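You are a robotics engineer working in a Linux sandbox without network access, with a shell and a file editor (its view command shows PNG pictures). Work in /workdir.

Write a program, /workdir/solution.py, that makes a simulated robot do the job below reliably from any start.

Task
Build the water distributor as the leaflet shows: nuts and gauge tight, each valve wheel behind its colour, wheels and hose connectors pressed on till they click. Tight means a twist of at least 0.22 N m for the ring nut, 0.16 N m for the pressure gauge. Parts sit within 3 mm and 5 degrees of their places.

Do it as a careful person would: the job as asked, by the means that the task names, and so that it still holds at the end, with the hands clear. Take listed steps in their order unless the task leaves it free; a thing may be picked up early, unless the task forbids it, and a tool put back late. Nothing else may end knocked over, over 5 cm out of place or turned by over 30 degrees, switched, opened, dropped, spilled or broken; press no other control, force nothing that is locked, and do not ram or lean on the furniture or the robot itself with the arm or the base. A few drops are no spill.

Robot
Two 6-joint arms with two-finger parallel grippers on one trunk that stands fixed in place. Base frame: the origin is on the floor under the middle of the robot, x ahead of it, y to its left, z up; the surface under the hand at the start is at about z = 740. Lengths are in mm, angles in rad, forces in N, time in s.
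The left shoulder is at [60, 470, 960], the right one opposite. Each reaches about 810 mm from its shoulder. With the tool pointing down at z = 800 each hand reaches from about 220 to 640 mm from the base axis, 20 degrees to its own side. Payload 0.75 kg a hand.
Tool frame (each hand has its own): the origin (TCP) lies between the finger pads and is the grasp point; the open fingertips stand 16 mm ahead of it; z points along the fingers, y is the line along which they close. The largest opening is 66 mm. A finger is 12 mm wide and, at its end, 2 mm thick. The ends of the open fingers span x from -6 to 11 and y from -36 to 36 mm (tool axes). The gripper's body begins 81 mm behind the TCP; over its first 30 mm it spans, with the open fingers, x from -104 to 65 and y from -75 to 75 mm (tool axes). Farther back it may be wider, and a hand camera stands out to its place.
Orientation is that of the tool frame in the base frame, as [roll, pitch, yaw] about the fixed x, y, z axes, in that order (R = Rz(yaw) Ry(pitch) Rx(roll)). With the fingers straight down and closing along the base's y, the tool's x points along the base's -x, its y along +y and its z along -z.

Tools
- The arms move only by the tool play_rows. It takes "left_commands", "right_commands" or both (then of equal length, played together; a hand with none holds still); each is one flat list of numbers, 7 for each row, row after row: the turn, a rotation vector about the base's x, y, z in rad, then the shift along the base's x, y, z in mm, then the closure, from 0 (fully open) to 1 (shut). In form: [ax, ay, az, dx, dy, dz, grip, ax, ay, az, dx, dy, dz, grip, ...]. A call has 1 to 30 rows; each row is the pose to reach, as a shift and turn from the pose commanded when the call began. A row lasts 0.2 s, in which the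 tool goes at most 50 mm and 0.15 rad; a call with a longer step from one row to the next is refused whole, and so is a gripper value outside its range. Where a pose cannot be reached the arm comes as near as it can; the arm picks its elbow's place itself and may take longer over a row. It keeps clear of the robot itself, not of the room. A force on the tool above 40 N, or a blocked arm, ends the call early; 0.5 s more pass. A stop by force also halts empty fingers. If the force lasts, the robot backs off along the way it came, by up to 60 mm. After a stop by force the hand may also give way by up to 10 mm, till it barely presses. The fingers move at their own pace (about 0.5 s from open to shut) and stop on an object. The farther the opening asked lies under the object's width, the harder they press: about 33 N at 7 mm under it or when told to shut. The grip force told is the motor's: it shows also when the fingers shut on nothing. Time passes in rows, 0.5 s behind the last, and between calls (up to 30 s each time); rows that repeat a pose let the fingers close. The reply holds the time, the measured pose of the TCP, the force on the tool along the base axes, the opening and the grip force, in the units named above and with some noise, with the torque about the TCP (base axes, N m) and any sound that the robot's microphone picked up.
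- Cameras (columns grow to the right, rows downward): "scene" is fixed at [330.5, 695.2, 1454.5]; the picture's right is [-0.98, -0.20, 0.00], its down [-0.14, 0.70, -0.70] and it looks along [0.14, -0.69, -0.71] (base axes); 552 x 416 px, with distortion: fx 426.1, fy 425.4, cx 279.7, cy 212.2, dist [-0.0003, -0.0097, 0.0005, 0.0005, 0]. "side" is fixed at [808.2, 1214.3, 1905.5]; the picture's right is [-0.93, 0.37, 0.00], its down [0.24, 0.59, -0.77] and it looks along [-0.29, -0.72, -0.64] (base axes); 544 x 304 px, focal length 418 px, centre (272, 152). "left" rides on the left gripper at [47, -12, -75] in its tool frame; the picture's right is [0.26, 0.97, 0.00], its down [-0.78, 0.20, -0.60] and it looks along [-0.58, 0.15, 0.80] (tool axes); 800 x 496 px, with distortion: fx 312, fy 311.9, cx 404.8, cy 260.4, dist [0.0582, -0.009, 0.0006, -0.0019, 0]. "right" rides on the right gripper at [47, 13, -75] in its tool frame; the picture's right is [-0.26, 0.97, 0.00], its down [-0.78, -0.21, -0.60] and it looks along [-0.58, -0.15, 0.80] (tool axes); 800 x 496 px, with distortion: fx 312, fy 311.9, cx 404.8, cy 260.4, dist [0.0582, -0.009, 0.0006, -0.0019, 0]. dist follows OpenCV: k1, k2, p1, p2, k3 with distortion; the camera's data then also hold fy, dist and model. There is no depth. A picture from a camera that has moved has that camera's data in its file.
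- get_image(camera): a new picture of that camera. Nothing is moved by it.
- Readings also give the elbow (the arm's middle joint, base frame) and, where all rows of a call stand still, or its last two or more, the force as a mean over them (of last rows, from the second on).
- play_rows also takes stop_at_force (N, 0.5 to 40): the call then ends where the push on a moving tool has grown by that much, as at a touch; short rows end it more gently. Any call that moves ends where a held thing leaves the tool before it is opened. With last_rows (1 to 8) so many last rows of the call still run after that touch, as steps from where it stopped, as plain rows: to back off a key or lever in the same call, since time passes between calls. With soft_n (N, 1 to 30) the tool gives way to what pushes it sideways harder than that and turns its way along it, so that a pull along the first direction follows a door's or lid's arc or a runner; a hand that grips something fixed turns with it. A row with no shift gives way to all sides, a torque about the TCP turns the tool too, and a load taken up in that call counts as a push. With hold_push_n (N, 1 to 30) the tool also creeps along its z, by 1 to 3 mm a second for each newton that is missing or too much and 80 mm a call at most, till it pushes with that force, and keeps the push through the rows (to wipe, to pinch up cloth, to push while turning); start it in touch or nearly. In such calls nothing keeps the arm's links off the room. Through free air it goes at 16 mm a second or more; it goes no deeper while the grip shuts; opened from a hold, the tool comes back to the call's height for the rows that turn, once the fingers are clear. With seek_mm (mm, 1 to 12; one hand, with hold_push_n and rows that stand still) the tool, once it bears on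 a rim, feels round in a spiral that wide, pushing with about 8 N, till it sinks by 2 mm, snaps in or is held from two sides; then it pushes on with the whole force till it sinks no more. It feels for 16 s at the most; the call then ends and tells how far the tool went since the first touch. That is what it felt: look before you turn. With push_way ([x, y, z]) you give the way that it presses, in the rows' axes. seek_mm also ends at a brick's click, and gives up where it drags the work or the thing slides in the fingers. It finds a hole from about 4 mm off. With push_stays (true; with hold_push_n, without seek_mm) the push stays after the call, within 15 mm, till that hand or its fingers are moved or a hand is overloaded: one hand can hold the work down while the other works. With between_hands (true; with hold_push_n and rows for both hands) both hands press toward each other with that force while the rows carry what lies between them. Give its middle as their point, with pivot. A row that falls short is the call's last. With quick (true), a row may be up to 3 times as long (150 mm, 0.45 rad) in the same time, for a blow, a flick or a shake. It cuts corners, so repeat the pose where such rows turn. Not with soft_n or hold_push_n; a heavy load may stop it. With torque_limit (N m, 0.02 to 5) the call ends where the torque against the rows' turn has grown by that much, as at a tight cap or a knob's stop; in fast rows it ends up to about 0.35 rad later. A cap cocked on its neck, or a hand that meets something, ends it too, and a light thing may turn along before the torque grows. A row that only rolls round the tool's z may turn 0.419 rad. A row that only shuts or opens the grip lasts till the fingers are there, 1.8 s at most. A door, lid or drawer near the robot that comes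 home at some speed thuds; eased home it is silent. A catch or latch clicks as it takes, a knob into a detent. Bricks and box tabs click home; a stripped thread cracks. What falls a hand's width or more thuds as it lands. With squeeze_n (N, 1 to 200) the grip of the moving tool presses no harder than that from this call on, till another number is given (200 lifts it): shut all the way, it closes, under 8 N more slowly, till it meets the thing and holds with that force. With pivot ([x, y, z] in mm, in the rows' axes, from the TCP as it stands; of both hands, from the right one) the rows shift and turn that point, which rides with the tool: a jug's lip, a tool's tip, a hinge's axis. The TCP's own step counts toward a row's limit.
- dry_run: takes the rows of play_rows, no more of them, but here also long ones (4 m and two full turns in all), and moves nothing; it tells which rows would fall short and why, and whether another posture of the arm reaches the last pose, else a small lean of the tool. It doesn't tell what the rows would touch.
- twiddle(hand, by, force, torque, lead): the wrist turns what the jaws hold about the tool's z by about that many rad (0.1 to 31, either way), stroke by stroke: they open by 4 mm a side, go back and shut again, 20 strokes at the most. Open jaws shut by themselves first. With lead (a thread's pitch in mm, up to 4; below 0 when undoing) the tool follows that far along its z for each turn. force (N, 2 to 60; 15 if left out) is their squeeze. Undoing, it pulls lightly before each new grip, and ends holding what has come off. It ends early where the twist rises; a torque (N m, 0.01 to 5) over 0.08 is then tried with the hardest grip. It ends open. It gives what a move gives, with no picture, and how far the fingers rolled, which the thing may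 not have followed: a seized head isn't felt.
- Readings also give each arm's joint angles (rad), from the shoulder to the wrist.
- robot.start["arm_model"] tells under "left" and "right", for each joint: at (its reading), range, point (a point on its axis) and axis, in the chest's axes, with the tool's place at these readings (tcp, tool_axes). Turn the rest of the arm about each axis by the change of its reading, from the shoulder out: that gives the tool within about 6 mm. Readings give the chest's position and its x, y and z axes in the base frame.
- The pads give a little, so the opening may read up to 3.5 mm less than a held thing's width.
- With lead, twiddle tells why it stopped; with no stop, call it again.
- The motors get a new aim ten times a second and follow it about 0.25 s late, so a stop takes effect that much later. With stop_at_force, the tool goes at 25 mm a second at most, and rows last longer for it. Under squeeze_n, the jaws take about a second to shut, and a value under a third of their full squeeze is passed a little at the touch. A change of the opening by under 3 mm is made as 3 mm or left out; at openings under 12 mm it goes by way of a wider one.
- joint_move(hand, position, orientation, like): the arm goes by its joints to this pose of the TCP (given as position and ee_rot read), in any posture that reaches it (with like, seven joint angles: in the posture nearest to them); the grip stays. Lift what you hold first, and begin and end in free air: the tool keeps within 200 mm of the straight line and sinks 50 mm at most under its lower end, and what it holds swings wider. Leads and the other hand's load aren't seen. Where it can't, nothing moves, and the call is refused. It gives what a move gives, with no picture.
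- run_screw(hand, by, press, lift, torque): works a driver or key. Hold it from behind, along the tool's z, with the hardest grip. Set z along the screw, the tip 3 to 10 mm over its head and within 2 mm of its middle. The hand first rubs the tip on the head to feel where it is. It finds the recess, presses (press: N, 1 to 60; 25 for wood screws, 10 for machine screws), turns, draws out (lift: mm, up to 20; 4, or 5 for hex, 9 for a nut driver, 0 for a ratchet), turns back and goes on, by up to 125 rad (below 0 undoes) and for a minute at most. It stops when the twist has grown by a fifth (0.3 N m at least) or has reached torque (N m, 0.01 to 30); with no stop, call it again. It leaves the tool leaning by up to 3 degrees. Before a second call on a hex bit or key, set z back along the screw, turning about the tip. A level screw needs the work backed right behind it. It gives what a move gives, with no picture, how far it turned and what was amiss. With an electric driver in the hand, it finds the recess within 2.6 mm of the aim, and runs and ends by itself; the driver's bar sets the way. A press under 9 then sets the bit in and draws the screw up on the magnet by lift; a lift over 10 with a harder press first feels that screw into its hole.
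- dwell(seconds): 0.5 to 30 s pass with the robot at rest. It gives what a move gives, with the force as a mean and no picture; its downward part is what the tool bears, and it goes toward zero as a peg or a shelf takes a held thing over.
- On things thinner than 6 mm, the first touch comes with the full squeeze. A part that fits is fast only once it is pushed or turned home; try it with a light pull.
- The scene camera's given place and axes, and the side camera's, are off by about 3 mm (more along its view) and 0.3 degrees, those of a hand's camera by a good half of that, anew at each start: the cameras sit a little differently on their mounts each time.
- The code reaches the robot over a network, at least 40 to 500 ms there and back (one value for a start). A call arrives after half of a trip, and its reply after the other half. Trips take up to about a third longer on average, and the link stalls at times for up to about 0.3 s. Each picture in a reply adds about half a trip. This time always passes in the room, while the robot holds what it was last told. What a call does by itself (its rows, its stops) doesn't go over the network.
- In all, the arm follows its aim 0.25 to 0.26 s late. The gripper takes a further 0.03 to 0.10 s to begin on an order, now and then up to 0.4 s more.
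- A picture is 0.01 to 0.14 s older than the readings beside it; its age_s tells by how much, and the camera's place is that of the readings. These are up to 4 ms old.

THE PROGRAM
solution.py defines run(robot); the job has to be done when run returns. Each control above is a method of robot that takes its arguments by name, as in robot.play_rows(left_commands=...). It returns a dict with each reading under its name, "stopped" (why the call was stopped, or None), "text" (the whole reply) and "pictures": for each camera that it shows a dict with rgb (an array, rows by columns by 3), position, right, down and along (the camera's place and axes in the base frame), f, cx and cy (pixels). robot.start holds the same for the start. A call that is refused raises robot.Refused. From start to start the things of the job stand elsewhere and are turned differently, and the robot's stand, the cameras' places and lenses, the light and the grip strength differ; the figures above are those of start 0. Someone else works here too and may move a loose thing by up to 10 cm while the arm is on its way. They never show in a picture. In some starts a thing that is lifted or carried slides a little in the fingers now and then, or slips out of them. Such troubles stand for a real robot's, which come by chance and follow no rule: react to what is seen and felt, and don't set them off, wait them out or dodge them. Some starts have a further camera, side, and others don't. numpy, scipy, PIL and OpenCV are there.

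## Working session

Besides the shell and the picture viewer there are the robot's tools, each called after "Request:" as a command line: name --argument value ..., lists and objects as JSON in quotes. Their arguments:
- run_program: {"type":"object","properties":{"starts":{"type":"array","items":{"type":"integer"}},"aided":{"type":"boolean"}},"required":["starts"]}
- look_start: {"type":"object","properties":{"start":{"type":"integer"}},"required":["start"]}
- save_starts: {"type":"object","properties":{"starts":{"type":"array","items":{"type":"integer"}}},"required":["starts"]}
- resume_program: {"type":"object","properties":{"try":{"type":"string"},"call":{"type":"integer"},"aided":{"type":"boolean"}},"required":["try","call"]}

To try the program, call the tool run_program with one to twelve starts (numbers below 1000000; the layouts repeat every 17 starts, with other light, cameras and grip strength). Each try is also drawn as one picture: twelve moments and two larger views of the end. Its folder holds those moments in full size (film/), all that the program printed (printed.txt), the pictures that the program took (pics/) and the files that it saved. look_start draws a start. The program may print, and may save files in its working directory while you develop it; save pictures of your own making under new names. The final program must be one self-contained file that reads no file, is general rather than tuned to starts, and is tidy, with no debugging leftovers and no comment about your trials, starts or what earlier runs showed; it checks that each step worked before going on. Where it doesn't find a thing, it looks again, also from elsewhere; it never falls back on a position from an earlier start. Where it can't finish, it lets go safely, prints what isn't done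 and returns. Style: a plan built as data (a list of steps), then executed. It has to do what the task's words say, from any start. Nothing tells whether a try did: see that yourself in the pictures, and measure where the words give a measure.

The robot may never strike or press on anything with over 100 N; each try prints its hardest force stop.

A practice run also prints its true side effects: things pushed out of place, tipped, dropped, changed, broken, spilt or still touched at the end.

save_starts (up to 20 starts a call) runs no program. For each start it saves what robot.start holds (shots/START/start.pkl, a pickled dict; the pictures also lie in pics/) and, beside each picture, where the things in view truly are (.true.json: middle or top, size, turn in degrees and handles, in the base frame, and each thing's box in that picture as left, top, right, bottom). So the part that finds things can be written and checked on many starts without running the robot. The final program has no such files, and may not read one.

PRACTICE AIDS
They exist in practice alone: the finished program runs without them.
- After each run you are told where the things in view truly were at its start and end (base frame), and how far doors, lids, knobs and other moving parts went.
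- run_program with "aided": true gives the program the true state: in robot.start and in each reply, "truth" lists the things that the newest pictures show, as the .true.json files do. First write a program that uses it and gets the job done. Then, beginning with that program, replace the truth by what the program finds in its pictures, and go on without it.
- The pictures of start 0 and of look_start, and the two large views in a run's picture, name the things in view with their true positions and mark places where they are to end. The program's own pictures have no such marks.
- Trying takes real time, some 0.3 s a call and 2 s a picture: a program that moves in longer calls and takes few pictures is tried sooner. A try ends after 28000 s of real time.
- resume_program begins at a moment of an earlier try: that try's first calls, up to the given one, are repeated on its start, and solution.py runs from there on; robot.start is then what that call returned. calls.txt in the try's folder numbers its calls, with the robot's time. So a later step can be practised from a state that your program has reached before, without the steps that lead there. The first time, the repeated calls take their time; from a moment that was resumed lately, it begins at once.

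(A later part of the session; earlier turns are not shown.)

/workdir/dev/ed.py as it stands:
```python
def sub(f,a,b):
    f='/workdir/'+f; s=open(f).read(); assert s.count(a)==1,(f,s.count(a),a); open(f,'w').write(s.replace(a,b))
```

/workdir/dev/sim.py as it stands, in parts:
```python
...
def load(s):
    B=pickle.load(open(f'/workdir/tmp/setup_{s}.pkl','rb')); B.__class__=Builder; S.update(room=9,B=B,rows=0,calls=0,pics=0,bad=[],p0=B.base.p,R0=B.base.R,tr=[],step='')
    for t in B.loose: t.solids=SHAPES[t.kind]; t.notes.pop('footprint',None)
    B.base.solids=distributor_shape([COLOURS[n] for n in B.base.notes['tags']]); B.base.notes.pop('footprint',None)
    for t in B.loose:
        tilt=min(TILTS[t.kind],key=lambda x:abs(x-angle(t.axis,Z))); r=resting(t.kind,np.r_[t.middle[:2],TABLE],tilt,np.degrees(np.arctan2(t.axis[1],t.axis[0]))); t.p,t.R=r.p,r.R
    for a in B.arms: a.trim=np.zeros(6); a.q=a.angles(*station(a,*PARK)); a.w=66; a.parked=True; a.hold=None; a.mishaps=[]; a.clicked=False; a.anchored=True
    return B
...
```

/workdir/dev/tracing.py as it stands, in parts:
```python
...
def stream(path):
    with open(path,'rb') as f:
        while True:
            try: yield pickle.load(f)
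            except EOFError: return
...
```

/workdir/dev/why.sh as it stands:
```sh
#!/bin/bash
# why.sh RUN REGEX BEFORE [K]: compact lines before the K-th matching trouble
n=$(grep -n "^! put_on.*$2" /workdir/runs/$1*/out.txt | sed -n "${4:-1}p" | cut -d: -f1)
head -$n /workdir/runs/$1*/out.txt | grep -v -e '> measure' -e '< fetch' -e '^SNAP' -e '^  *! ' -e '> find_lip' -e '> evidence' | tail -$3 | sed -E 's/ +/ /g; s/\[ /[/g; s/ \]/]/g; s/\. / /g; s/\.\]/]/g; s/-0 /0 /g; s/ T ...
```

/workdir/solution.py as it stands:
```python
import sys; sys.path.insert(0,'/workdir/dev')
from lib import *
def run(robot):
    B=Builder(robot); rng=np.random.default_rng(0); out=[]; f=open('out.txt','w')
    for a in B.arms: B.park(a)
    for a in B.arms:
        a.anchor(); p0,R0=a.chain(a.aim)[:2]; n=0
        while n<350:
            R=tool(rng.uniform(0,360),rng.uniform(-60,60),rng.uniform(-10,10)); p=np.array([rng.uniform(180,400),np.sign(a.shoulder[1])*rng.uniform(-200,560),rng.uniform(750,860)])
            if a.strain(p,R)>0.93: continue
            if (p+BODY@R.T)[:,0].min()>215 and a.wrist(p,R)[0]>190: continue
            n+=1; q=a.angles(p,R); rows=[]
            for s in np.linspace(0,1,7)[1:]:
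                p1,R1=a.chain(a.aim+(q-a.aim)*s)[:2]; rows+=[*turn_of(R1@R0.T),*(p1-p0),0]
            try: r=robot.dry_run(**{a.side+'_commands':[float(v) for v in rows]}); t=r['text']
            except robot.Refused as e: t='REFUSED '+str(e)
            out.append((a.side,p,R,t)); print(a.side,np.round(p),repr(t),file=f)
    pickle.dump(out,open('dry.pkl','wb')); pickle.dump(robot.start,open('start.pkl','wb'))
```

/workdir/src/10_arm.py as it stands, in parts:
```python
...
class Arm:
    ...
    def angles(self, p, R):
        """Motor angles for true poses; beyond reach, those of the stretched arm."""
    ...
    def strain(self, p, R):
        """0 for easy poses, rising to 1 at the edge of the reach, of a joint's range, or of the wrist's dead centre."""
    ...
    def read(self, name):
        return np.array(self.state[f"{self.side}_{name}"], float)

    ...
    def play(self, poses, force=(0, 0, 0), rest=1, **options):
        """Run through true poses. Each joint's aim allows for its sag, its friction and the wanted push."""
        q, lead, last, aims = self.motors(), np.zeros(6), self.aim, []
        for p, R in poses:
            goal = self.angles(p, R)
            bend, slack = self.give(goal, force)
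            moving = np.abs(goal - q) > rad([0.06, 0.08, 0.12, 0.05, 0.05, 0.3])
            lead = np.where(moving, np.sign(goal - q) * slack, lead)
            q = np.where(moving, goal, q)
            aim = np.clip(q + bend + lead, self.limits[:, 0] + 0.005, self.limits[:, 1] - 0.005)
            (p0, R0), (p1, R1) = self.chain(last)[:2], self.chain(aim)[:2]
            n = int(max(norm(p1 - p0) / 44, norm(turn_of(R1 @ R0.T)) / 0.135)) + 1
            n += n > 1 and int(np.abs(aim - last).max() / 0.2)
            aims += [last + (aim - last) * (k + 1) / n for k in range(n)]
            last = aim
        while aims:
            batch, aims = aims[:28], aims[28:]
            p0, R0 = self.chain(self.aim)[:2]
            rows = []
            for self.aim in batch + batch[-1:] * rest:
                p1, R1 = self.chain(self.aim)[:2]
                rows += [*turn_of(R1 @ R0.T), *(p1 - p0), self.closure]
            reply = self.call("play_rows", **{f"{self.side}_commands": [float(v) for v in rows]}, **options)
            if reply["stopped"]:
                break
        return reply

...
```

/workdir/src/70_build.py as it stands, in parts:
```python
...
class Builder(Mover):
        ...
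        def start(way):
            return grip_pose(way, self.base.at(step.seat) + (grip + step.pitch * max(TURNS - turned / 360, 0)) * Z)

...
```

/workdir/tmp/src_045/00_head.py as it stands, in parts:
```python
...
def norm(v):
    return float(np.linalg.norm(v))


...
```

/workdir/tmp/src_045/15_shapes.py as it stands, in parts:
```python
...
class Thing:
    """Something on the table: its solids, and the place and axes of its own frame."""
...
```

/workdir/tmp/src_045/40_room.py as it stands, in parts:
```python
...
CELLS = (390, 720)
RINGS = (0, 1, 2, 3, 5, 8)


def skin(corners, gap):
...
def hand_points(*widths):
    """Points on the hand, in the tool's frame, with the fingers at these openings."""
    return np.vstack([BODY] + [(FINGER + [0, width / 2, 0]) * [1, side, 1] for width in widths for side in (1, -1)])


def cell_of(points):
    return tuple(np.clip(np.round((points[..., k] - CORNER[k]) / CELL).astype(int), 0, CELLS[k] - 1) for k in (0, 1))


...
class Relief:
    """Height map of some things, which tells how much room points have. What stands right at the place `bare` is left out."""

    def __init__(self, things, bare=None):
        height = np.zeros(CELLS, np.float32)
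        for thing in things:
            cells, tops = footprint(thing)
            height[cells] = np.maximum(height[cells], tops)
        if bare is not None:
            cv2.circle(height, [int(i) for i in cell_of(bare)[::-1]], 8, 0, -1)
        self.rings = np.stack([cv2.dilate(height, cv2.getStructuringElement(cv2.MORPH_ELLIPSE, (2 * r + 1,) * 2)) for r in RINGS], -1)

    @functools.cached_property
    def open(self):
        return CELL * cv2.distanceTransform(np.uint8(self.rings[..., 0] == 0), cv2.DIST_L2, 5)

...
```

```bash
cd /workdir && cat > tmp/body.py <<'EOF'
import sys; sys.path.insert(0,'/workdir/dev')
from lib import *
import types,re
D=pickle.load(open('runs/051_start5/dry.pkl','rb')); st=pickle.load(open('runs/051_start5/start.pkl','rb'))
rb=types.SimpleNamespace(start=st); A={s:Arm(rb,s,dict(st)) for s in('left','right')}
print(A['left'].limits)
for s,p,R,t in [d for d in D if 'at its end' in d[3]][:10]:
    print(s,A[s].angles(p,R),'%.2f'%A[s].strain(p,R),re.findall(r'row \d: joint \d',t))
from scipy.optimize import differential_evolution
E=[d for d in D if 'body' in d[3] or 'every' in d[3]]
y=np.array(['body' in d[3] for d in E]); P=np.array([d[1]+BODY@d[2].T for d in E])
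def sd_box(P,lo,hi):
    o=np.abs(P-(np.array(lo)+hi)/2)-(np.array(hi)-lo)/2
    return np.linalg.norm(np.maximum(o,0),axis=-1)+np.minimum(o.max(-1),0)
def score(m): # best threshold errors
    o=np.argsort(m); c=np.cumsum(~y[o])+ (y.sum()-np.cumsum(y[o])); return c.min(),m[o][c.argmin()]
print('minx',score(P[...,0].min(1)))
r=differential_evolution(lambda v:score(sd_box(P,(-100,-v[1],0),(v[0],v[1],v[2])).min(1))[0],[(0,200),(0,500),(800,1200)],seed=0,maxiter=25,popsize=10,polish=False)
v=r.x; m=sd_box(P,(-100,-v[1],0),(v[0],v[1],v[2])).min(1); print(v,score(m),len(y),y.sum())
print('blocked max',np.sort(m[y])[-12:],'free min',np.sort(m[~y])[:12])
EOF
python3 tmp/body.py
```

```text
[[-3.05  3.05]
 [-1.82  1.22]
 [ 0.03  3.11]
 [-3.05  3.05]
 [-1.83  2.2 ]
 [-3.05  3.05]]
left [ 1.24  0.52  1.81 -0.98  0.56 -1.77] 0.29 ['row 6: joint 6']
left [ 1.21  0.48  2.08 -0.11  0.41 -2.69] 0.52 ['row 5: joint 6']
left [ 1.08  0.91  1.05  0.36  1.63 -2.5 ] 0.18 ['row 6: joint 6']
left [ 1.24  0.86  1.16 -0.13  1.12 -2.64] 0.00 ['row 5: joint 6']
left [ 1.03  0.7   1.6  -0.4   0.58 -1.98] 0.06 ['row 6: joint 6']
left [ 1.21  0.44  1.79 -0.09  0.98 -2.67] 0.09 ['row 5: joint 6']
left [ 0.78  0.53  1.71  0.34  1.41 -2.78] 0.47 ['row 6: joint 6']
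left [ 1.35  0.9   1.12 -1.17  0.86 -1.57] 0.57 ['row 6: joint 2']
left [ 0.73  0.37  2.05  0.12  0.84 -2.71] 0.20 ['row 6: joint 6']
left [ 1.08  0.58  1.62 -0.86  0.36 -1.95] 0.67 ['row 6: joint 6']
minx (np.int64(130), np.float64(133.55628179596448))
[ 40.54 477.2  808.13] (np.int64(82), np.float64(125.87857403781074)) 624 171
blocked max [171.63 173.61 174.48 176.21 182.01 182.49 183.31 183.84 184.38 188.   198.27 198.97] free min [ 65.74  82.13  88.05  89.1   92.32  95.9   99.74 100.98 106.04 108.23 110.74 111.15]
```

```bash
cd /workdir && cat > tmp/body2.py <<'EOF'
exec(open('tmp/body.py').read().split("print('minx'")[0].replace("print(","(lambda *a:0)("))
p=np.array([d[1] for d in E]); R=np.array([d[2] for d in E]); sg=np.array([1 if d[0]=='left' else -1 for d in E])
for z in (16,0,-50,-100,-150,-200):
    for x in (-100,-50,0,50):
        q=p+R@[x,0,z]; print(z,x,'x',score(q[:,0]),'r',score(np.hypot(q[:,0],q[:,1])))
# ascii map of the point z=-100
q=p+R@[0,0,-100]; q[:,1]*=sg
for xx in range(100,330,10):
    print(xx,''.join((lambda m:' ' if not m.any() else '#' if y[m].all() else '.' if not y[m].any() else '+')((np.abs(q[:,0]-xx)<=5)&(np.abs(q[:,1]-yy)<=5)) for yy in range(-150,600,10)))
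EOF
python3 tmp/body2.py | sed 's/np.int64//g; s/np.float64//g' | cut -c1-100
```

```text
16 -100 x ((167), (101.63644407060391)) r ((164), (191.25368546754325))
16 -50 x ((131), (230.94132487814133)) r ((149), (265.2009944954756))
16 0 x ((85), (218.8295275649992)) r ((135), (238.90076025648932))
16 50 x ((123), (208.74145523166777)) r ((151), (231.06260121293548))
0 -100 x ((166), (111.6000505252705)) r ((161), (186.48873179377028))
0 -50 x ((128), (232.4515231382224)) r ((147), (261.1647924308988))
0 0 x ((76), (215.24908307867062)) r ((133), (221.63122715339534))
0 50 x ((122), (194.16276605389965)) r ((153), (185.8419641026349))
-50 -100 x ((166), (113.69405809147126)) r ((161), (188.57895630409422))
-50 -50 x ((138), (204.2614830840328)) r ((143), (261.99277842347317))
-50 0 x ((69), (233.04033767322915)) r ((133), (236.37681103844193))
-50 50 x ((125), (202.72282525549798)) r ((156), (187.87511824150002))
-100 -100 x ((163), (164.84629412350827)) r ((162), (206.39515705033278))
-100 -50 x ((133), (227.9696126909654)) r ((143), (254.4817172784541))
-100 0 x ((101), (241.11398733032507)) r ((145), (248.6064899907177))
-100 50 x ((143), (186.7091844025368)) r ((159), (175.03411311322543))
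-150 -100 x ((160), (157.99709726989784)) r ((166), (190.46568335480882))
-150 -50 x ((135), (221.43243455571783)) r ((151), (226.10486803288956))
-150 0 x ((132), (222.26864497031244)) r ((156), (210.8914370909878))
-150 50 x ((155), (180.32045179524548)) r ((164), (155.24863235434887))
-200 -100 x ((160), (154.55069132781136)) r ((166), (160.0529922780442))
-200 -50 x ((148), (197.0708799795017)) r ((162), (205.5671777174143))
-200 0 x ((154), (201.04839267817874)) r ((163), (204.58026947333977))
-200 50 x ((165), (129.14320359492723)) r ((167), (143.81866430215075))
100                                                                            
110                                                                            
120                                                                            
130                                                                            
140                                                                            
150                                                                            
160                                                                            
170                                        #                                   
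180      #   ##      # #             #   #                                     
190          # ## ## .##   #  .##        # # #  #                              
200          #  ##  ##+ #. ##  ###   #   .##     ##    #                       
210      # #    # .#+.+  .#.##  # .  #####   . #  #.                           
220     +   . +# +..    ... #+   +# # #.#.    #+#  ##    #                  #  
230    .      .+   #. .+   ++ ##  #... .  #+# #.#  #+         #              # 
240        ..+.# +.+  #.+#+. . .#+ .. ## #. + +# +  #            #           # 
250          .++ .. ..   ..##+..   +   .++..   +..  .  .    .                  
260       #.... ....## ..#.+ . #.+.++. ...++   ..    .. ..  .  .  .  .  .... + 
270         #  . ......... #.  ... . ##.. . .  #+.......... # .. #.. .  ...   .
280      .  . . .. ......... . .....  .. ... ... ... ...   .. .. ..  .      .  
290         .  .   ...  .. .......... ........  .....  .... .  .  ..  ....     
300    .   ...  .  ..   . ....    .  ..  . . ...   ..  .   . .  . ..  ..      .
310          . .   .. .. ..  . . . .   . .     .... .    .   . .      .   ..   
320        ..     ..  .    ....      .   . . ..    .         ...     .         
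```

```bash
cd /workdir && cat > tmp/body3.py <<'EOF'
exec(open('tmp/body.py').read().split("print('minx'")[0].replace("print(","(lambda *a:0)("))
p=np.array([d[1] for d in E]); R=np.array([d[2] for d in E]); sg=np.array([1 if d[0]=='left' else -1 for d in E])
H=hand_points(66); H=H[ConvexHull(H).vertices]; H=np.vstack([hand_points(66)[::3],H])
P=p[:,None]+H@R.transpose(0,2,1)
for zt in (760,780,800,820,840,860,880,900,940):
    print(zt,[score(sd_box(P,(-100,-900,0),(x,900,zt)).min(1)) for x in (50,100,140,170)])
q=p+R@[0,0,-30]
for xx in range(160,330,8):
    print(xx,''.join((lambda m:' ' if not m.any() else '#' if y[m].all() else '.' if not y[m].any() else '+')((np.abs(q[:,0]-xx)<=4)&(np.abs(q[:,2]-yy)<=1.5)) for yy in range(760,900,3)))
EOF
python3 tmp/body3.py | sed -E 's/np.int64//g; s/np.float64//g; s/([0-9]\.[0-9])[0-9]+/\1/g' | cut -c1-120
```

```text
760 [((45), (136.6)), ((52), (91.4)), ((66), (63.2)), ((89), (35.3))]
780 [((45), (128.8)), ((40), (85.1)), ((52), (48.4)), ((77), (30.8))]
800 [((53), (121.9)), ((38), (77.1)), ((35), (38.6)), ((50), (15.2))]
820 [((61), (117.2)), ((52), (67.3)), ((35), (34.0)), ((27), (11.5))]
840 [((75), (115.5)), ((61), (65.5)), ((47), (28.1)), ((38), (3.9))]
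860 [((88), (109.9)), ((78), (62.3)), ((64), (26.2)), ((44), (-2.0))]
880 [((103), (105.3)), ((96), (58.3)), ((82), (20.4)), ((55), (-4.5))]
900 [((109), (100.5)), ((108), (50.5)), ((99), (15.6)), ((79), (-10.0))]
940 [((124), (83.6)), ((120), (50.5)), ((119), (6.3)), ((104), (-19.4))]
160                                                
168                                                
176                  #                             
184                   #   #  ###      #  #         
192        ### ##     ###  #  #  # #  #   #.       
200      #    # ## # ## ## ##  #  ### ##           
208    #  # #### ######+ #  #  # #####+### +.  .   
216        #####.####. #  +## ### +# +   ....      
224      .#  ### +  ###+  ## # ++    .+  #....     
232   # . . +...  ++ +.+  . .++ . .. ..........    
240        .## . .# # #+.   .. ..#.... ..... .     
248      # ..##. ..  .#.... .+.  ..... ..  ...     
256         ..+.  ....  .... ..... .. . ...        
264    ..      .+.....  ..# .. ..  .  ....  ...    
272     .  .... .  ....+ .. .  .. #.. .... .  ..   
280       ..#. ..  . . ..  ..   ........... .  .   
288        .  ... . .. ..   ..... . . .  ... .     
296       . +..... ...    .... . ... . ...  .      
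304         .  . .. ......    ..  ...   ..  ..     
312          ....  . ##       .. .  ... . ... .    
320          ...  ..  #.      . .   . .    . .     
328            .     ..      ..... ..   ..         
```

```bash
cd /workdir && cat > tmp/body4.py <<'EOF'
exec(open('tmp/body3.py').read().split("for zt in")[0])
H=hand_points(66); H=H[ConvexHull(H).vertices]; H=np.vstack([hand_points(66)[::9],H]); P=(p[:,None]+H@R.transpose(0,2,1)).astype(np.float32)
def M(v): return np.minimum(sd_box(P,(-100,-v[1],0),(v[0],v[1],v[2])).min(1),99)
r=differential_evolution(lambda v:score(M(v))[0],[(120,200),(300,900),(780,860)],seed=0,maxiter=15,popsize=8,polish=False)
v=r.x; m=M(v); print(v,score(m))
print('blocked max',np.sort(m[y])[-16:],'free min',np.sort(m[~y])[:16])
for i in np.argsort(-m*y)[:12]:
    k=P[i,:,0].argmin(); print(E[i][0],np.round(p[i]),np.round(R[i][:,2],2),'m%.0f'%m[i],'minx pt',np.round(P[i,k]),np.round(H[k]),'wrist',np.round(p[i]-200*R[i][:,2]),re.findall(r'short by \d+',E[i][3]))
EOF
python3 tmp/body4.py | sed -E 's/np.int64//g; s/np.float64//g' | cut -c1-220
```

```text
[183.23 772.82 841.74] ((22), (-4.760955394931386))
blocked max [-6.7  -6.64 -6.54 -6.46 -6.44 -6.23 -5.15 -5.01 -4.84 -4.82 -4.76 -3.84 -2.25 -0.09  1.67 13.71] free min [-19.12 -16.41 -15.99 -15.75 -14.88 -13.97 -13.95 -12.76 -12.07 -10.2   -9.64  -9.4   -9.31  -8.12  -
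right [ 225. -244.  809.] [-0.16 -0.22 -0.96] m14 minx pt [ 122. -252.  920.] [-120.  -27.  -88.] wrist [ 257. -200. 1001.] ['short by 7']
left [201. 463. 856.] [-0.7   0.49 -0.52] m2 minx pt [167. 443. 853.] [  8. -36.  16.] wrist [341. 366. 960.] ['short by 5']
left [301. 210. 818.] [ 0.46 -0.05 -0.89] m27 minx pt [ 153.  266. 1003.] [  45.   45. -235.] wrist [209. 221. 995.] []
right [262. -55. 847.] [ 0.3  -0.26 -0.92] m38 minx pt [104.   5. 940.] [-120.   27. -148.] wrist [ 201.   -3. 1031.] []
right [204. -24. 860.] [ 0.01  0.09 -1.  ] m-0 minx pt [117. -29. 974.] [ -40.   77. -115.] wrist [ 203.  -43. 1059.] []
right [290. -81. 787.] [ 0.06 -0.19 -0.98] m28 minx pt [205. -75. 898.] [  20.   77. -115.] wrist [279. -43. 982.] []
right [213. -22. 834.] [ 0.22  0.   -0.98] m-1 minx pt [ 69.  23. 953.] [-120.   27. -148.] wrist [ 168.  -23. 1029.] []
right [ 282. -254.  752.] [-0.42  0.17 -0.89] m48 minx pt [ 208. -266.  883.] [-120.   27.  -88.] wrist [ 366. -287.  931.] []
right [ 302. -413.  794.] [-0.2   0.06 -0.98] m66 minx pt [ 200. -408.  905.] [-120.   27.  -88.] wrist [ 342. -426.  990.] []
right [ 279. -461.  848.] [-0.13  0.51 -0.85] m56 minx pt [ 212. -486.  928.] [ 20. -77. -72.] wrist [ 306. -562. 1018.] []
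right [ 278. -404.  828.] [-0.01 -0.03 -1.  ] m70 minx pt [ 213. -371.  906.] [ 65.  34. -78.] wrist [ 280. -399. 1028.] []
right [268.  65. 842.] [ 0.22  0.14 -0.96] m43 minx pt [ 154.   44. 1057.] [  45.   45. -235.] wrist [ 223.   36. 1035.] []
```

```bash
cd /workdir && python3 - <<'EOF'
import sys; sys.path.insert(0,'dev')
from ed import sub
sub('src/40_room.py','''RINGS = (0, 1, 2, 3, 5, 8)
''','''RINGS = (0, 1, 2, 3, 5, 8)
TRUNK = np.array([180.0, 0.0, 840.0])
''')
sub('src/40_room.py','''    """Height map of some things, which tells how much room points have. What stands right at the place `bare` is left out."""

    def __init__(self, things, bare=None):
        height = np.zeros(CELLS, np.float32)
''','''    """Height map of the trunk and some things, which tells how much room points have. What is right at the place `bare` is left out."""

    def __init__(self, things, bare=None):
        height = np.zeros(CELLS, np.float32)
        height[:cell_of(TRUNK)[0] + 1] = TRUNK[2]
''')
sub('src/10_arm.py','''            if reply["stopped"]:
                break
        return reply''','''            if reply["stopped"] or norm(self.read("position") - p1) > 45:
                break
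        return reply''')
EOF
for r in 122 124 128; do echo == $r; grep -E '^! put_on|^> put_on' runs/050_start$r/out.txt | awk '/^>/{s=$0} /^!/{print s" :: "$0}' | cut -c1-140; done
```

```text
== 122
> put_on insert 4 :: ! put_on the part is not seen
> put_on insert 4 :: ! put_on the part is not seen
> put_on insert 4 :: ! put_on the part is not seen
> put_on ring nut 3 :: ! put_on something is in the way of the nut
> put_on ring nut 3 :: ! put_on something is in the way of the nut
> put_on ring nut 3 :: ! put_on no grip takes the nut to its place
> put_on hose connector 1 :: ! put_on the hand met something on its way down
> put_on hose connector 1 :: ! put_on the hand met something on its way down
> put_on hose connector 3 :: ! put_on the hand met something on its way down
== 124
> put_on insert 1 :: ! put_on the insert does not slide in
> put_on insert 4 :: ! put_on something is in the way of the insert
> put_on ring nut 4 :: ! put_on the part is not seen
> put_on ring nut 4 :: ! put_on the part is not seen
> put_on ring nut 4 :: ! put_on the part is not seen
> put_on hose connector 1 :: ! put_on something is in the way of the connector
> put_on hose connector 3 :: ! put_on the hand does not get down to the table
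> put_on hose connector 3 :: ! put_on the hand met something on its way down
== 128
> put_on insert 2 :: ! put_on the hand did not arrive (None)
> put_on insert 2 :: ! put_on the hand did not arrive (None)
> put_on insert 2 :: ! put_on the hand did not arrive (None)
> put_on insert 3 :: ! put_on the hand met something on its way down
> put_on yellow wheel :: ! put_on the hand does not get down to the table
```

```bash
cd /workdir && dev/why.sh 050_start122 'in the way' 22 1
```

```text
 > pick nut[356.2 -89.7 740] t0 <R [356 -90 751] h0 l24 s24 sw0 r-1 c1.0/1.0>
  1770 L20 [267.3 419.6 952.1] h-0.1 l0.1 F [4 -1 -1] w65.7 
  1775 R18 [355.3 -90.3 794.9] h0.1 l24.0 F [-2 -5 2] w65.7 
  pic 233 right 
 summit pick [0 -6.7 1.5] m0.30 bg0.14
 summit pick [0 0.7 0.4] m0.30 bg0.13
  1776 R3 [355.1 -89.3 795.1] h0.1 l24.0 F [-2 -5 2] w48.6 
  1779 R10 [346.8 -89 749.6] h0.4 l23.9 F [0 0 2] w48.6 
  1780 R2 [350.2 -87.6 751.9] h-0.2 l24.0 F [-2 -2 -0] w48.6 
  1781 R3 [350.2 -87.8 751.9] h-0.1 l24.0 F [-1 -3 0] w35.1 
  1783 R7 [350 -88.1 785.1] h-0.2 l24.0 F [-1 -1 -4] w35.1 
 > carry R [476]
  1789 R24 seat[0.8 -0.6 47.5] h94.9 l24.1 F [-3 -4 2] w35.1 
  pic 234 right 
 summit measure [-1.1 0.5 5.5 -0.4] m0.27 bg0.11
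 pinch [-1.44 -0.44 11.88] slant 22.9 tilt 1.2 TRUE [465.0, -15.0, 842.0] tilt 166 (off [-7.1 -5.8 2.5])
 summit follow_base [0.2 -0.3 -0.1] m0.43 bg0.18
 < carry <R [471 -14 794] h95 l24 s24 sw95 r-1 c4.0/4.0>
 > engage R ring nut 3 95.00
  1792 R7 seat[2.9 -1.6 34.4] h94.6 l23.0 F [2 1 3] w35.1 
  1794 R7 seat[-3.2 2.4 39.7] h95.1 l23.3 F [-3 -3 9] w35.1 
! put_on something is in the way of the nut
```

```bash
cd /workdir && dev/why.sh 050_start122 'met something' 9 1; echo; dev/why.sh 050_start122 'met something' 8 3; echo; dev/why.sh 050_start124 'does not slide' 36 1
```

```text
 > pick connector[429.7 -212.6 756.3] t92 <R [449 -214 756] h354 l-32 s60 sw0 r-1 c0.7/0.7>
  2612 L30 [294.9 416.5 952.1] h-12.6 l-0.2 F [4 -2 0] w65.7 
  2614 L6 [267.4 420.4 950.8] h-0.1 l0.0 F [3 -1 -1] w65.7 
  2618 R16 [448.4 -214.2 805.8] h-5.6 l-32.0 F [-8 -5 1] w66.0 
  pic 359 right 
 summit pick [-0.6 0.5 0.3] m0.38 bg0.04
  2619 R3 [448.2 -213.6 806] h-5.6 l-32.1 F [-5 -2 1] w45.0 
  2622 R10 [450.8 -211.1 767.8] h-6.3 l-31.7 F [-10 -2 16] w45.0 
! put_on the hand met something on its way down

 > pick connector[429.7 -212.4 756.9] t93 <R [449 -214 756] h174 l40 s-53 sw0 r-1 c2.5/2.5>
  3252 R30 [476.6 -190.8 821.7] h116.9 l-8.3 F [-8 -5 0] w66.0 
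  3256 R18 [449.3 -215.8 796.7] h174.1 l39.8 F [-5 -4 2] w66.0 
  pic 487 right 
 summit pick [0 0 0.3] m0.54 bg0.10
  3258 R3 [449 -216.1 795.6] h174.2 l39.9 F [-8 -3 2] w45.0 
  3260 R10 [448.1 -208.4 766] h174.7 l39.7 F [-6 -1 12] w44.7 
! put_on the hand met something on its way down

 stock 15 distributor[443.9 48.8 740] t0 leaflet[611 92.7 739.2] t60 rack[321.7 180.6 740] t0 red wheel[549.4 387.6 740] t0 blue wheel[360.1 311.6 739.8] t0 nut[342 18.4 740.1] t0 yellow wheel[552.6 3
> put_on insert 1
 > fetch (insert[431.2 478.2 756.4] t105 insert[400.1 270.1 756.1] t105 insert[586.8 4.9 756.5] t105 insert[290.9 223.6 740.2] t0) [467]
 > pick insert[290.9 223.6 740.2] t0 <L [291 224 769] h0 l-12 s-12 sw0 r-1 c1.6/1.6>
  759 R12 [266.3 -419 951.2] h0.3 l0.2 F [3 2 1] w66.0 
  762 L13 [291.7 224.2 819.6] h0.1 l-11.9 F [-4 4 1] w66.0 
  pic 103 left 
 summit pick [0 -1.2 -0.2] m0.37 bg0.13
  764 L3 [292.1 222.6 819.8] h0.2 l-12.1 F [-3 3 2] w27.9 
  767 L10 [289.5 222.6 768.1] h0.2 l-12.0 F [0 0 2] w27.9 
  768 L3 [289.7 220.8 769.9] h0.2 l-11.8 F [1 0 7] w12.6 
  770 L7 [288 220.7 784.1] h-0.1 l-11.9 F [0 0 -4] w12.6 
 > carry L [467]
  774 L19 seat[0.2 -1.2 46.3] h75.1 l-11.8 F [-6 4 2] w12.6 
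  pic 104 left 
 summit measure [0.8 0.2 -5.4 0.2] m0.40 bg0.16
 pinch [7.79 0.16 10.6] slant -11.0 tilt 0.8 TRUE [481.0, 115.0, 846.0] tilt 38 (off [3.4 5 -0.4])
 summit follow_base [0.2 -0.1 0.2] m0.57 bg0.17
 < carry <L [479 116 808] h75 l-12 s-12 sw0 r-1 c0.2/0.2>
 > engage L insert 1 75.00
  777 L7 seat[0.2 -0.2 21.5] h75.2 l-10.8 F [0 -1 1] w12.6 
  779 L7 seat[-0.6 -0.3 22.1] h74.7 l-10.9 F [-1 0 2] w12.6 
  782 L7 seat[-2.8 0.5 13.3] h75.3 l-11.3 F [2 0 4] w12.6 
 < find_lip 792.33
  784 L7 seat[-0.4 -0.6 11.3] h75.0 l-11.0 F [-2 0 5] w12.6 
  785 L3 seat[0.3 1.9 8.5] h75.3 l-10.9 F [-1 2 16] w12.6 
 < engage [479.1 118.6 777.3]
 > push L [481.8 127.9 815.2] [3]
  786 L2 seat[0.3 1.8 8.6] h75.2 l-11.1 F [3 0 9] w12.6 
  787 L2 seat[0.4 1.9 8.5] h75.3 l-11.3 F [-1 2 19] w12.6 
  788 L2 seat[0.4 1.9 8.3] h75.2 l-11.3 F [-9 8 22] w12.6 
  789 L2 seat[0.4 2 8.2] h75.2 l-11.2 F [-6 6 23] w12.6 
  790 L2 seat[0.5 2 8.2] h75.2 l-11.2 F [-6 7 27] w12.6 
  791 L2 seat[0.6 1.9 8.1] h75.2 l-11.3 F [0 3 34] w12.6 
 < push 9.69
! put_on the insert does not slide in
```

```bash
cd /workdir && cat dev/show.py | head -40; python3 -c "
import cv2,numpy as np
a=[cv2.imread('runs/050_start%s/keep/%03d.png'%x) for x in (('122',359),('122',233),('124',103),('124',104))]
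a=[cv2.resize(x[40:440,150:650],None,fx=1,fy=1) for x in a]
cv2.imwrite('tmp/a.png',np.vstack([np.hstack(a[:2]),np.hstack(a[2:])]))"
```

```text
"""show.py RUN pic[:radius] ... : crops of traced pictures around the held part or TCP, with the models drawn in."""
import sys; sys.path.insert(0,'/workdir/dev')
from dims import *
run=sys.argv[1]; args=[a for a in sys.argv[2:] if a[0]!='-']; ims=[]
nums=[int(a.split(':')[0]) for a in args]; arms,V=run_views(run,set(nums)); V={v.n:v for v in V}
for a in args:
    v=V[int(a.split(':')[0])]; T=[Thing(k,p,R,distributor_shape([RED,BLUE,YELLOW,WHITE]) if k=='distributor' else None) for k,p,R in v.e['things'] or [] if k!='leaflet']
    if v.e['hold']:
        k,p,R=v.e['hold']; h=Thing(k,v.p+v.tool@p,v.tool@R); old=min((t for t in T if t.kind==k),key=lambda t:norm(t.p-h.p)) if '-k' in sys.argv else None; T=[t for t in T if t is not old]+[h]
    if '-n' in sys.argv: T=[]
    if ':' in a:
        x=a.split(':'); im=crop(v,T,v.p+(float(x[2]) if x[2:] else 25)*v.tool[:,2],float(x[1]),520,False).copy()
    else: im=draw(v,T,(255*(v.rgb[...,::-1]/255.)**.7).astype(np.uint8).copy(),1,False)[::-1,::-1].copy()
    cv2.putText(im,str(v.n),(5,22),0,.8,(0,255,255),2); ims.append(im)
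montage(ims,'/workdir/tmp/a.png',3 if ':' in args[0] else 2)
```

View /workdir/tmp/a.png

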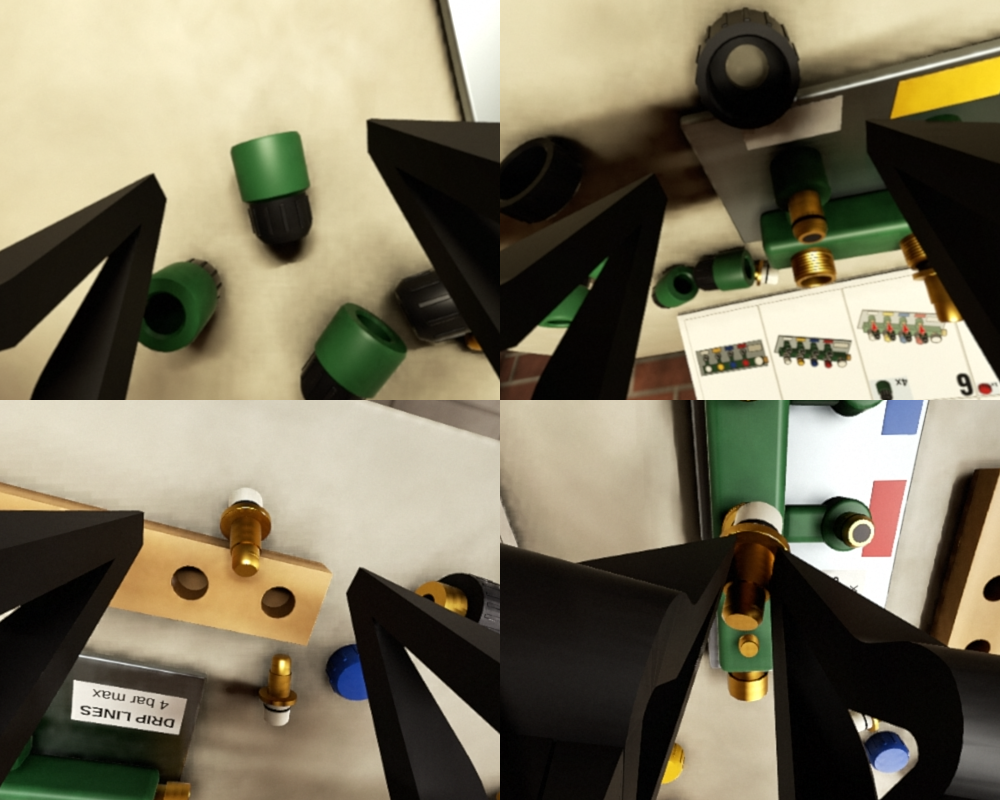

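```bash
cd /workdir && cat > dev/tr.py <<'EOF'
"""tr.py RUN pic [radius]: truth and known things near the pads at a traced picture."""
import sys; sys.path.insert(0,'/workdir/dev')
from tracing import *
run=glob.glob('/workdir/runs/%s*'%sys.argv[1])[0]; n=int(sys.argv[2]); r=float(sys.argv[3]) if sys.argv[3:] else 90
for i,e in enumerate(stream(run+'/views.pkl')):
    if i==n: break
p=np.array(e['read'][e['cam']+'_position'])
for t in e['truth'] or []:
    if norm((np.array(t['centre'])-p)[:2])<r: print('TRUE',t['name'],t['centre'],t['tilt'])
for k,q,R in e['things'] or []:
    if norm((q-p)[:2])<r and k in TILTS: t=Thing(k,q,R); print('mine',k,np.round(t.middle),np.round(t.axis,2))
EOF
python3 dev/tr.py 050_start122 359; python3 dev/tr.py 050_start122 487; python3 dev/show.py 050_start122 359:60:50 487:60:50
```

```text
mine connector [ 452. -215.  755.] [ 0.99 -0.1  -0.04]
mine connector [ 538. -208.  756.] [ 0.65 -0.76 -0.07]
mine connector [ 452. -215.  756.] [ 0.99 -0.1  -0.05]
```

View /workdir/tmp/a.png

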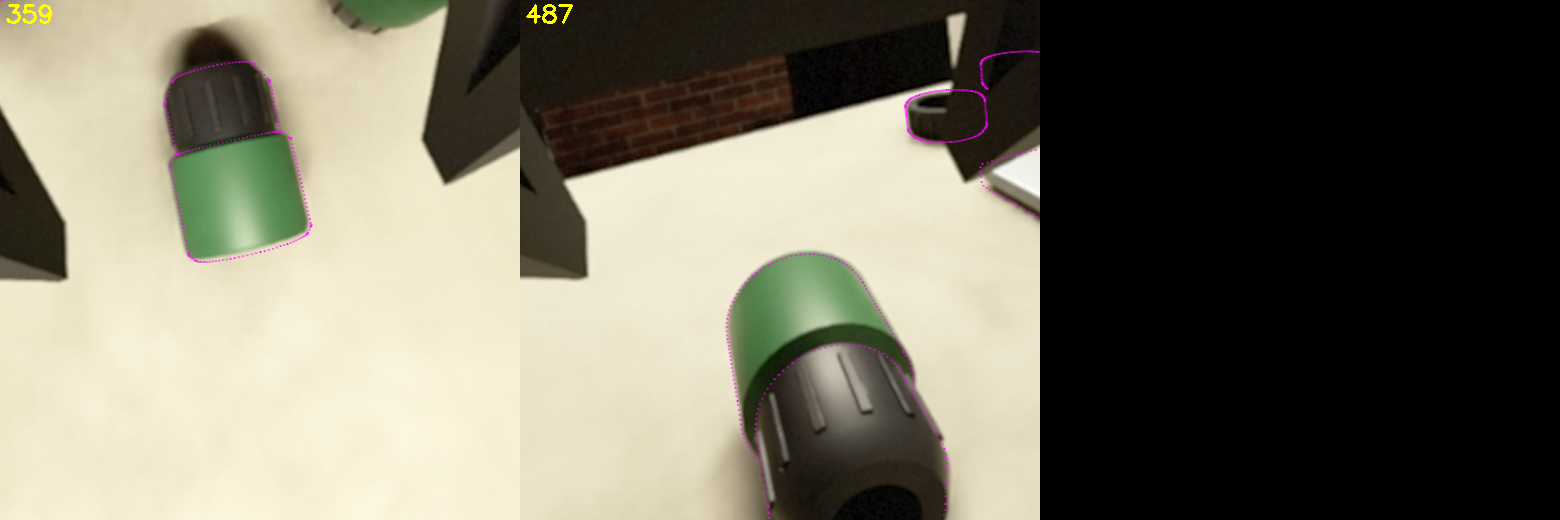

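```bash
cd /workdir && python3 dev/tr.py 050_start122 359 300; python3 dev/tr.py 050_start122 487 300; grep -c stock runs/050_start122/out.txt; grep '  stock' runs/050_start122/out.txt | while read l; do echo "$l" | grep -oE 'connector\[[^]]*\] t[0-9]+' | tr -s ' ' | tr '\n' ' '; echo; done; cat dev/resurvey.py; sed -n 1,200p dev/fake.py | grep -A16 'def run_views'
```

```text
mine insert [474.  52. 800.] [ 0. -0.  1.]
mine insert [471. -14. 800.] [ 0. -0.  1.]
mine nut [474.  52. 792.] [-0.  0.  1.]
mine blue wheel [474.  52. 819.] [0. 0. 1.]
mine nut [310. -99. 747.] [-0.  0. -1.]
mine nut [271. -27. 747.] [ 0.  0. -1.]
mine connector [ 452. -215.  755.] [ 0.99 -0.1  -0.04]
mine connector [ 538. -208.  756.] [ 0.65 -0.76 -0.07]
mine connector [ 520. -154.  756.] [ 0.12 -0.99 -0.06]
mine insert [473.  52. 800.] [ 0. -0.  1.]
mine insert [470. -14. 800.] [ 0. -0.  1.]
mine nut [473.  52. 792.] [-0.  0.  1.]
mine blue wheel [473.  52. 819.] [-0.  0.  1.]
mine connector [418.  54. 793.] [0. 0. 1.]
mine nut [271. -28. 747.] [-0.  0. -1.]
mine nut [311. -99. 747.] [ 0.  0. -1.]
mine connector [ 452. -215.  756.] [ 0.99 -0.1  -0.05]
32
connector[ 540.9 -185.1 740. ] t0 connector[ 533.5 -305.1 739.8] t0 connector[ 423.2 -187.5 740. ] t0 connector[ 486.7 -151.9 757.1] t94 
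connector[ 523. -190.6 757.5] t94 connector[ 517.5 -131.4 757.1] t93 connector[ 429.5 -212.6 757. ] t93 connector[ 486.4 -270.1 785.1] t180 
connector[ 523.6 -190.6 757.4] t93 connector[ 429.6 -212.6 756.4] t92 connector[ 517.3 -131.5 757.4] t93 
connector[ 429.6 -212.5 756.9] t93 connector[ 523.3 -190.8 757.6] t94 connector[ 517.4 -131.4 757.3] t93 connector[ 486.5 -270. 785.1] t180 
connector[ 429.8 -212.3 756.8] t93 connector[ 517.3 -131.5 757.2] t93 connector[ 523.4 -190.6 757.6] t94 
connector[ 429.7 -212.2 756.6] t92 connector[ 523.7 -190.5 757.4] t93 connector[ 517. -131.6 757.2] t93 
connector[ 523.5 -190.6 757.6] t93 connector[ 429.7 -212.7 756.9] t93 connector[ 517.1 -131.8 757.5] t93 
connector[ 429.8 -212.2 756.3] t92 connector[ 523.9 -190.4 757.1] t94 connector[ 517.3 -131.3 757.3] t93 connector[ 486.5 -270.3 784.9] t180 
connector[ 429.7 -212.3 756.4] t92 connector[ 523.7 -190.6 757.6] t94 connector[ 517. -131.5 757.2] t93 connector[ 486.5 -270.3 784.9] t180 
connector[ 429.5 -212.6 757. ] t94 connector[ 523.2 -190.9 757.7] t94 connector[ 486.4 -270.2 785.1] t180 connector[ 517.5 -131.6 757.1] t93 
connector[ 429.7 -212.6 756.3] t92 connector[ 523.7 -190.8 757.5] t94 connector[ 517.4 -131.6 757. ] t93 
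connector[ 429.5 -212.8 757. ] t93 connector[ 517.1 -131.6 757.2] t93 connector[ 523.1 -191.1 757.5] t94 connector[ 487.7 -272.7 785.1] t180 
connector[ 523.5 -190.6 757.8] t94 connector[ 429.6 -212.7 756.8] t93 connector[ 517.4 -131.5 757.2] t93 
connector[ 429.7 -212.3 756.6] t93 connector[ 517. -131.3 757.2] t93 connector[ 524.1 -190.5 756.8] t93 
connector[ 429.7 -212.4 756.9] t93 connector[ 517.2 -131.6 757.3] t93 connector[ 524.1 -190.5 756.8] t93 
connector[421.6 119.8 770.5] t0 connector[418.9 53.9 770.5] t0 connector[ 430.9 -203.6 756.4] t92 connector[ 489. -274.2 785. ] t180 
"""resurvey.py RUN..: redo take_stock for the later surveys of a run"""
import sys; sys.path.insert(0,'/workdir/dev')
import lib
from tracing import *
from fake import run_views
old=lib.fit
def f(t,*a):
    r=old(t,*a)
    if t.kind in('distributor','rack'): print('%s%.2f%s'%(t.kind[0],r,np.round(t.p[:2])),end=' ')
    return r
lib.fit=f
for run in sys.argv[1:]:
    E=[(e['why'][0],e['step'],e['read']['clock']) for e in stream(f'/workdir/runs/{run}/views.pkl')]; groups=[]
    for i,e in enumerate(E):
        if e[0]=='survey':
            if not i or E[i-1][0]!='survey': groups.append([])
            groups[-1].append(i)
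    for g in groups[1:3]:
        t=E[g[-1]][2]; B=thaw(min((s for s in stream(f'/workdir/runs/{run}/snaps.pkl') if s[0]>=t),key=lambda s:s[0])[2]); arms,V=run_views(run,set(g[:30]),cal=B)
        print(run,end=' '); B.take_stock(V); print(len(B.loose)+len(B.seated))
def run_views(run,which=None,cal=None):
    """Views of a traced run (by picture number), with the calibration of the time (or of the Builder given)."""
    run='/workdir/runs/'+run; st=pickle.load(open(run+'/start.pkl','rb')); state=dict(st)
    if 'arm_model' not in st: st['arm_model']=pickle.load(open('/workdir/runs/031_start1/start.pkl','rb'))['arm_model']
    arms=[Arm(FakeRobot(st),s,state) for s in('left','right')]; V=[]
    E=list(stream_(run+'/views.pkl')); files=sorted(glob.glob(run+'/keep/*.png'))
    for i,(e,f) in enumerate(zip(E,files)):
        if which is not None and i not in which: continue
        k=int(e['cam']=='right'); a=arms[k]; state.update(e['read'])
        a.offsets,a.mount,a.stand,a.tint=e['cal'] if cal is None else (lambda b:(b.offsets,b.mount,b.stand,b.tint))(cal.arms[k])
        v=View(a,dict(e['pic'],rgb=cv2.imread(f)[...,::-1].copy())); v.e=e; v.n=i; V.append(v)
    return arms,V
```

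```bash
cd /workdir && cat dev/stub_full.py; sed -i 's/tries=2/tries=4/' dev/stub_full.py; cp dev/stub_full.py solution.py; timeout 550 python3 dev/sim.py 2>&1 | tail -18 | cut -c1-150
```

```text
import sys; sys.path.insert(0,'/workdir/dev')
from tracing import *
def run(robot):
    install(robot); B=Builder(robot); B.set_up(); finish(B,tries=2)
0 fails 0 hops 3 room 0.12 calls 417 cpu 20 0 []
1 fails 0 hops 2 room 0.22 calls 499 cpu 13 0 []
2 fails 0 hops 1 room 0.14 calls 422 cpu 12 0 []
3 fails 0 hops 0 room 0.22 calls 380 cpu 10 0 []
4 fails 0 hops 3 room 0.14 calls 505 cpu 14 0 []
5 fails 0 hops 0 room 0.23 calls 378 cpu 10 0 []
6 fails 0 hops 3 room 0.23 calls 479 cpu 16 0 []
7 fails 0 hops 2 room 0.15 calls 445 cpu 11 0 []
8 fails 0 hops 4 room 0.11 calls 513 cpu 17 0 []
9 fails 0 hops 1 room 0.19 calls 406 cpu 11 0 []
10 fails 0 hops 2 room 0.14 calls 474 cpu 12 0 []
11 fails 0 hops 2 room 0.21 calls 464 cpu 13 0 []
12 fails 0 hops 4 room 0.20 calls 440 cpu 15 0 []
13 fails 0 hops 0 room 0.13 calls 418 cpu 10 0 []
14 fails 0 hops 2 room 0.19 calls 405 cpu 12 0 []
15 fails 0 hops 4 room 0.20 calls 522 cpu 19 0 []
16 fails 0 hops 4 room 0.11 calls 506 cpu 17 0 []
```

```bash
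cd /workdir && df -h . | tail -1; du -sh runs
```

```text
/dev/vda        252G  5.9G   76G   8% /
4.2G	runs
```

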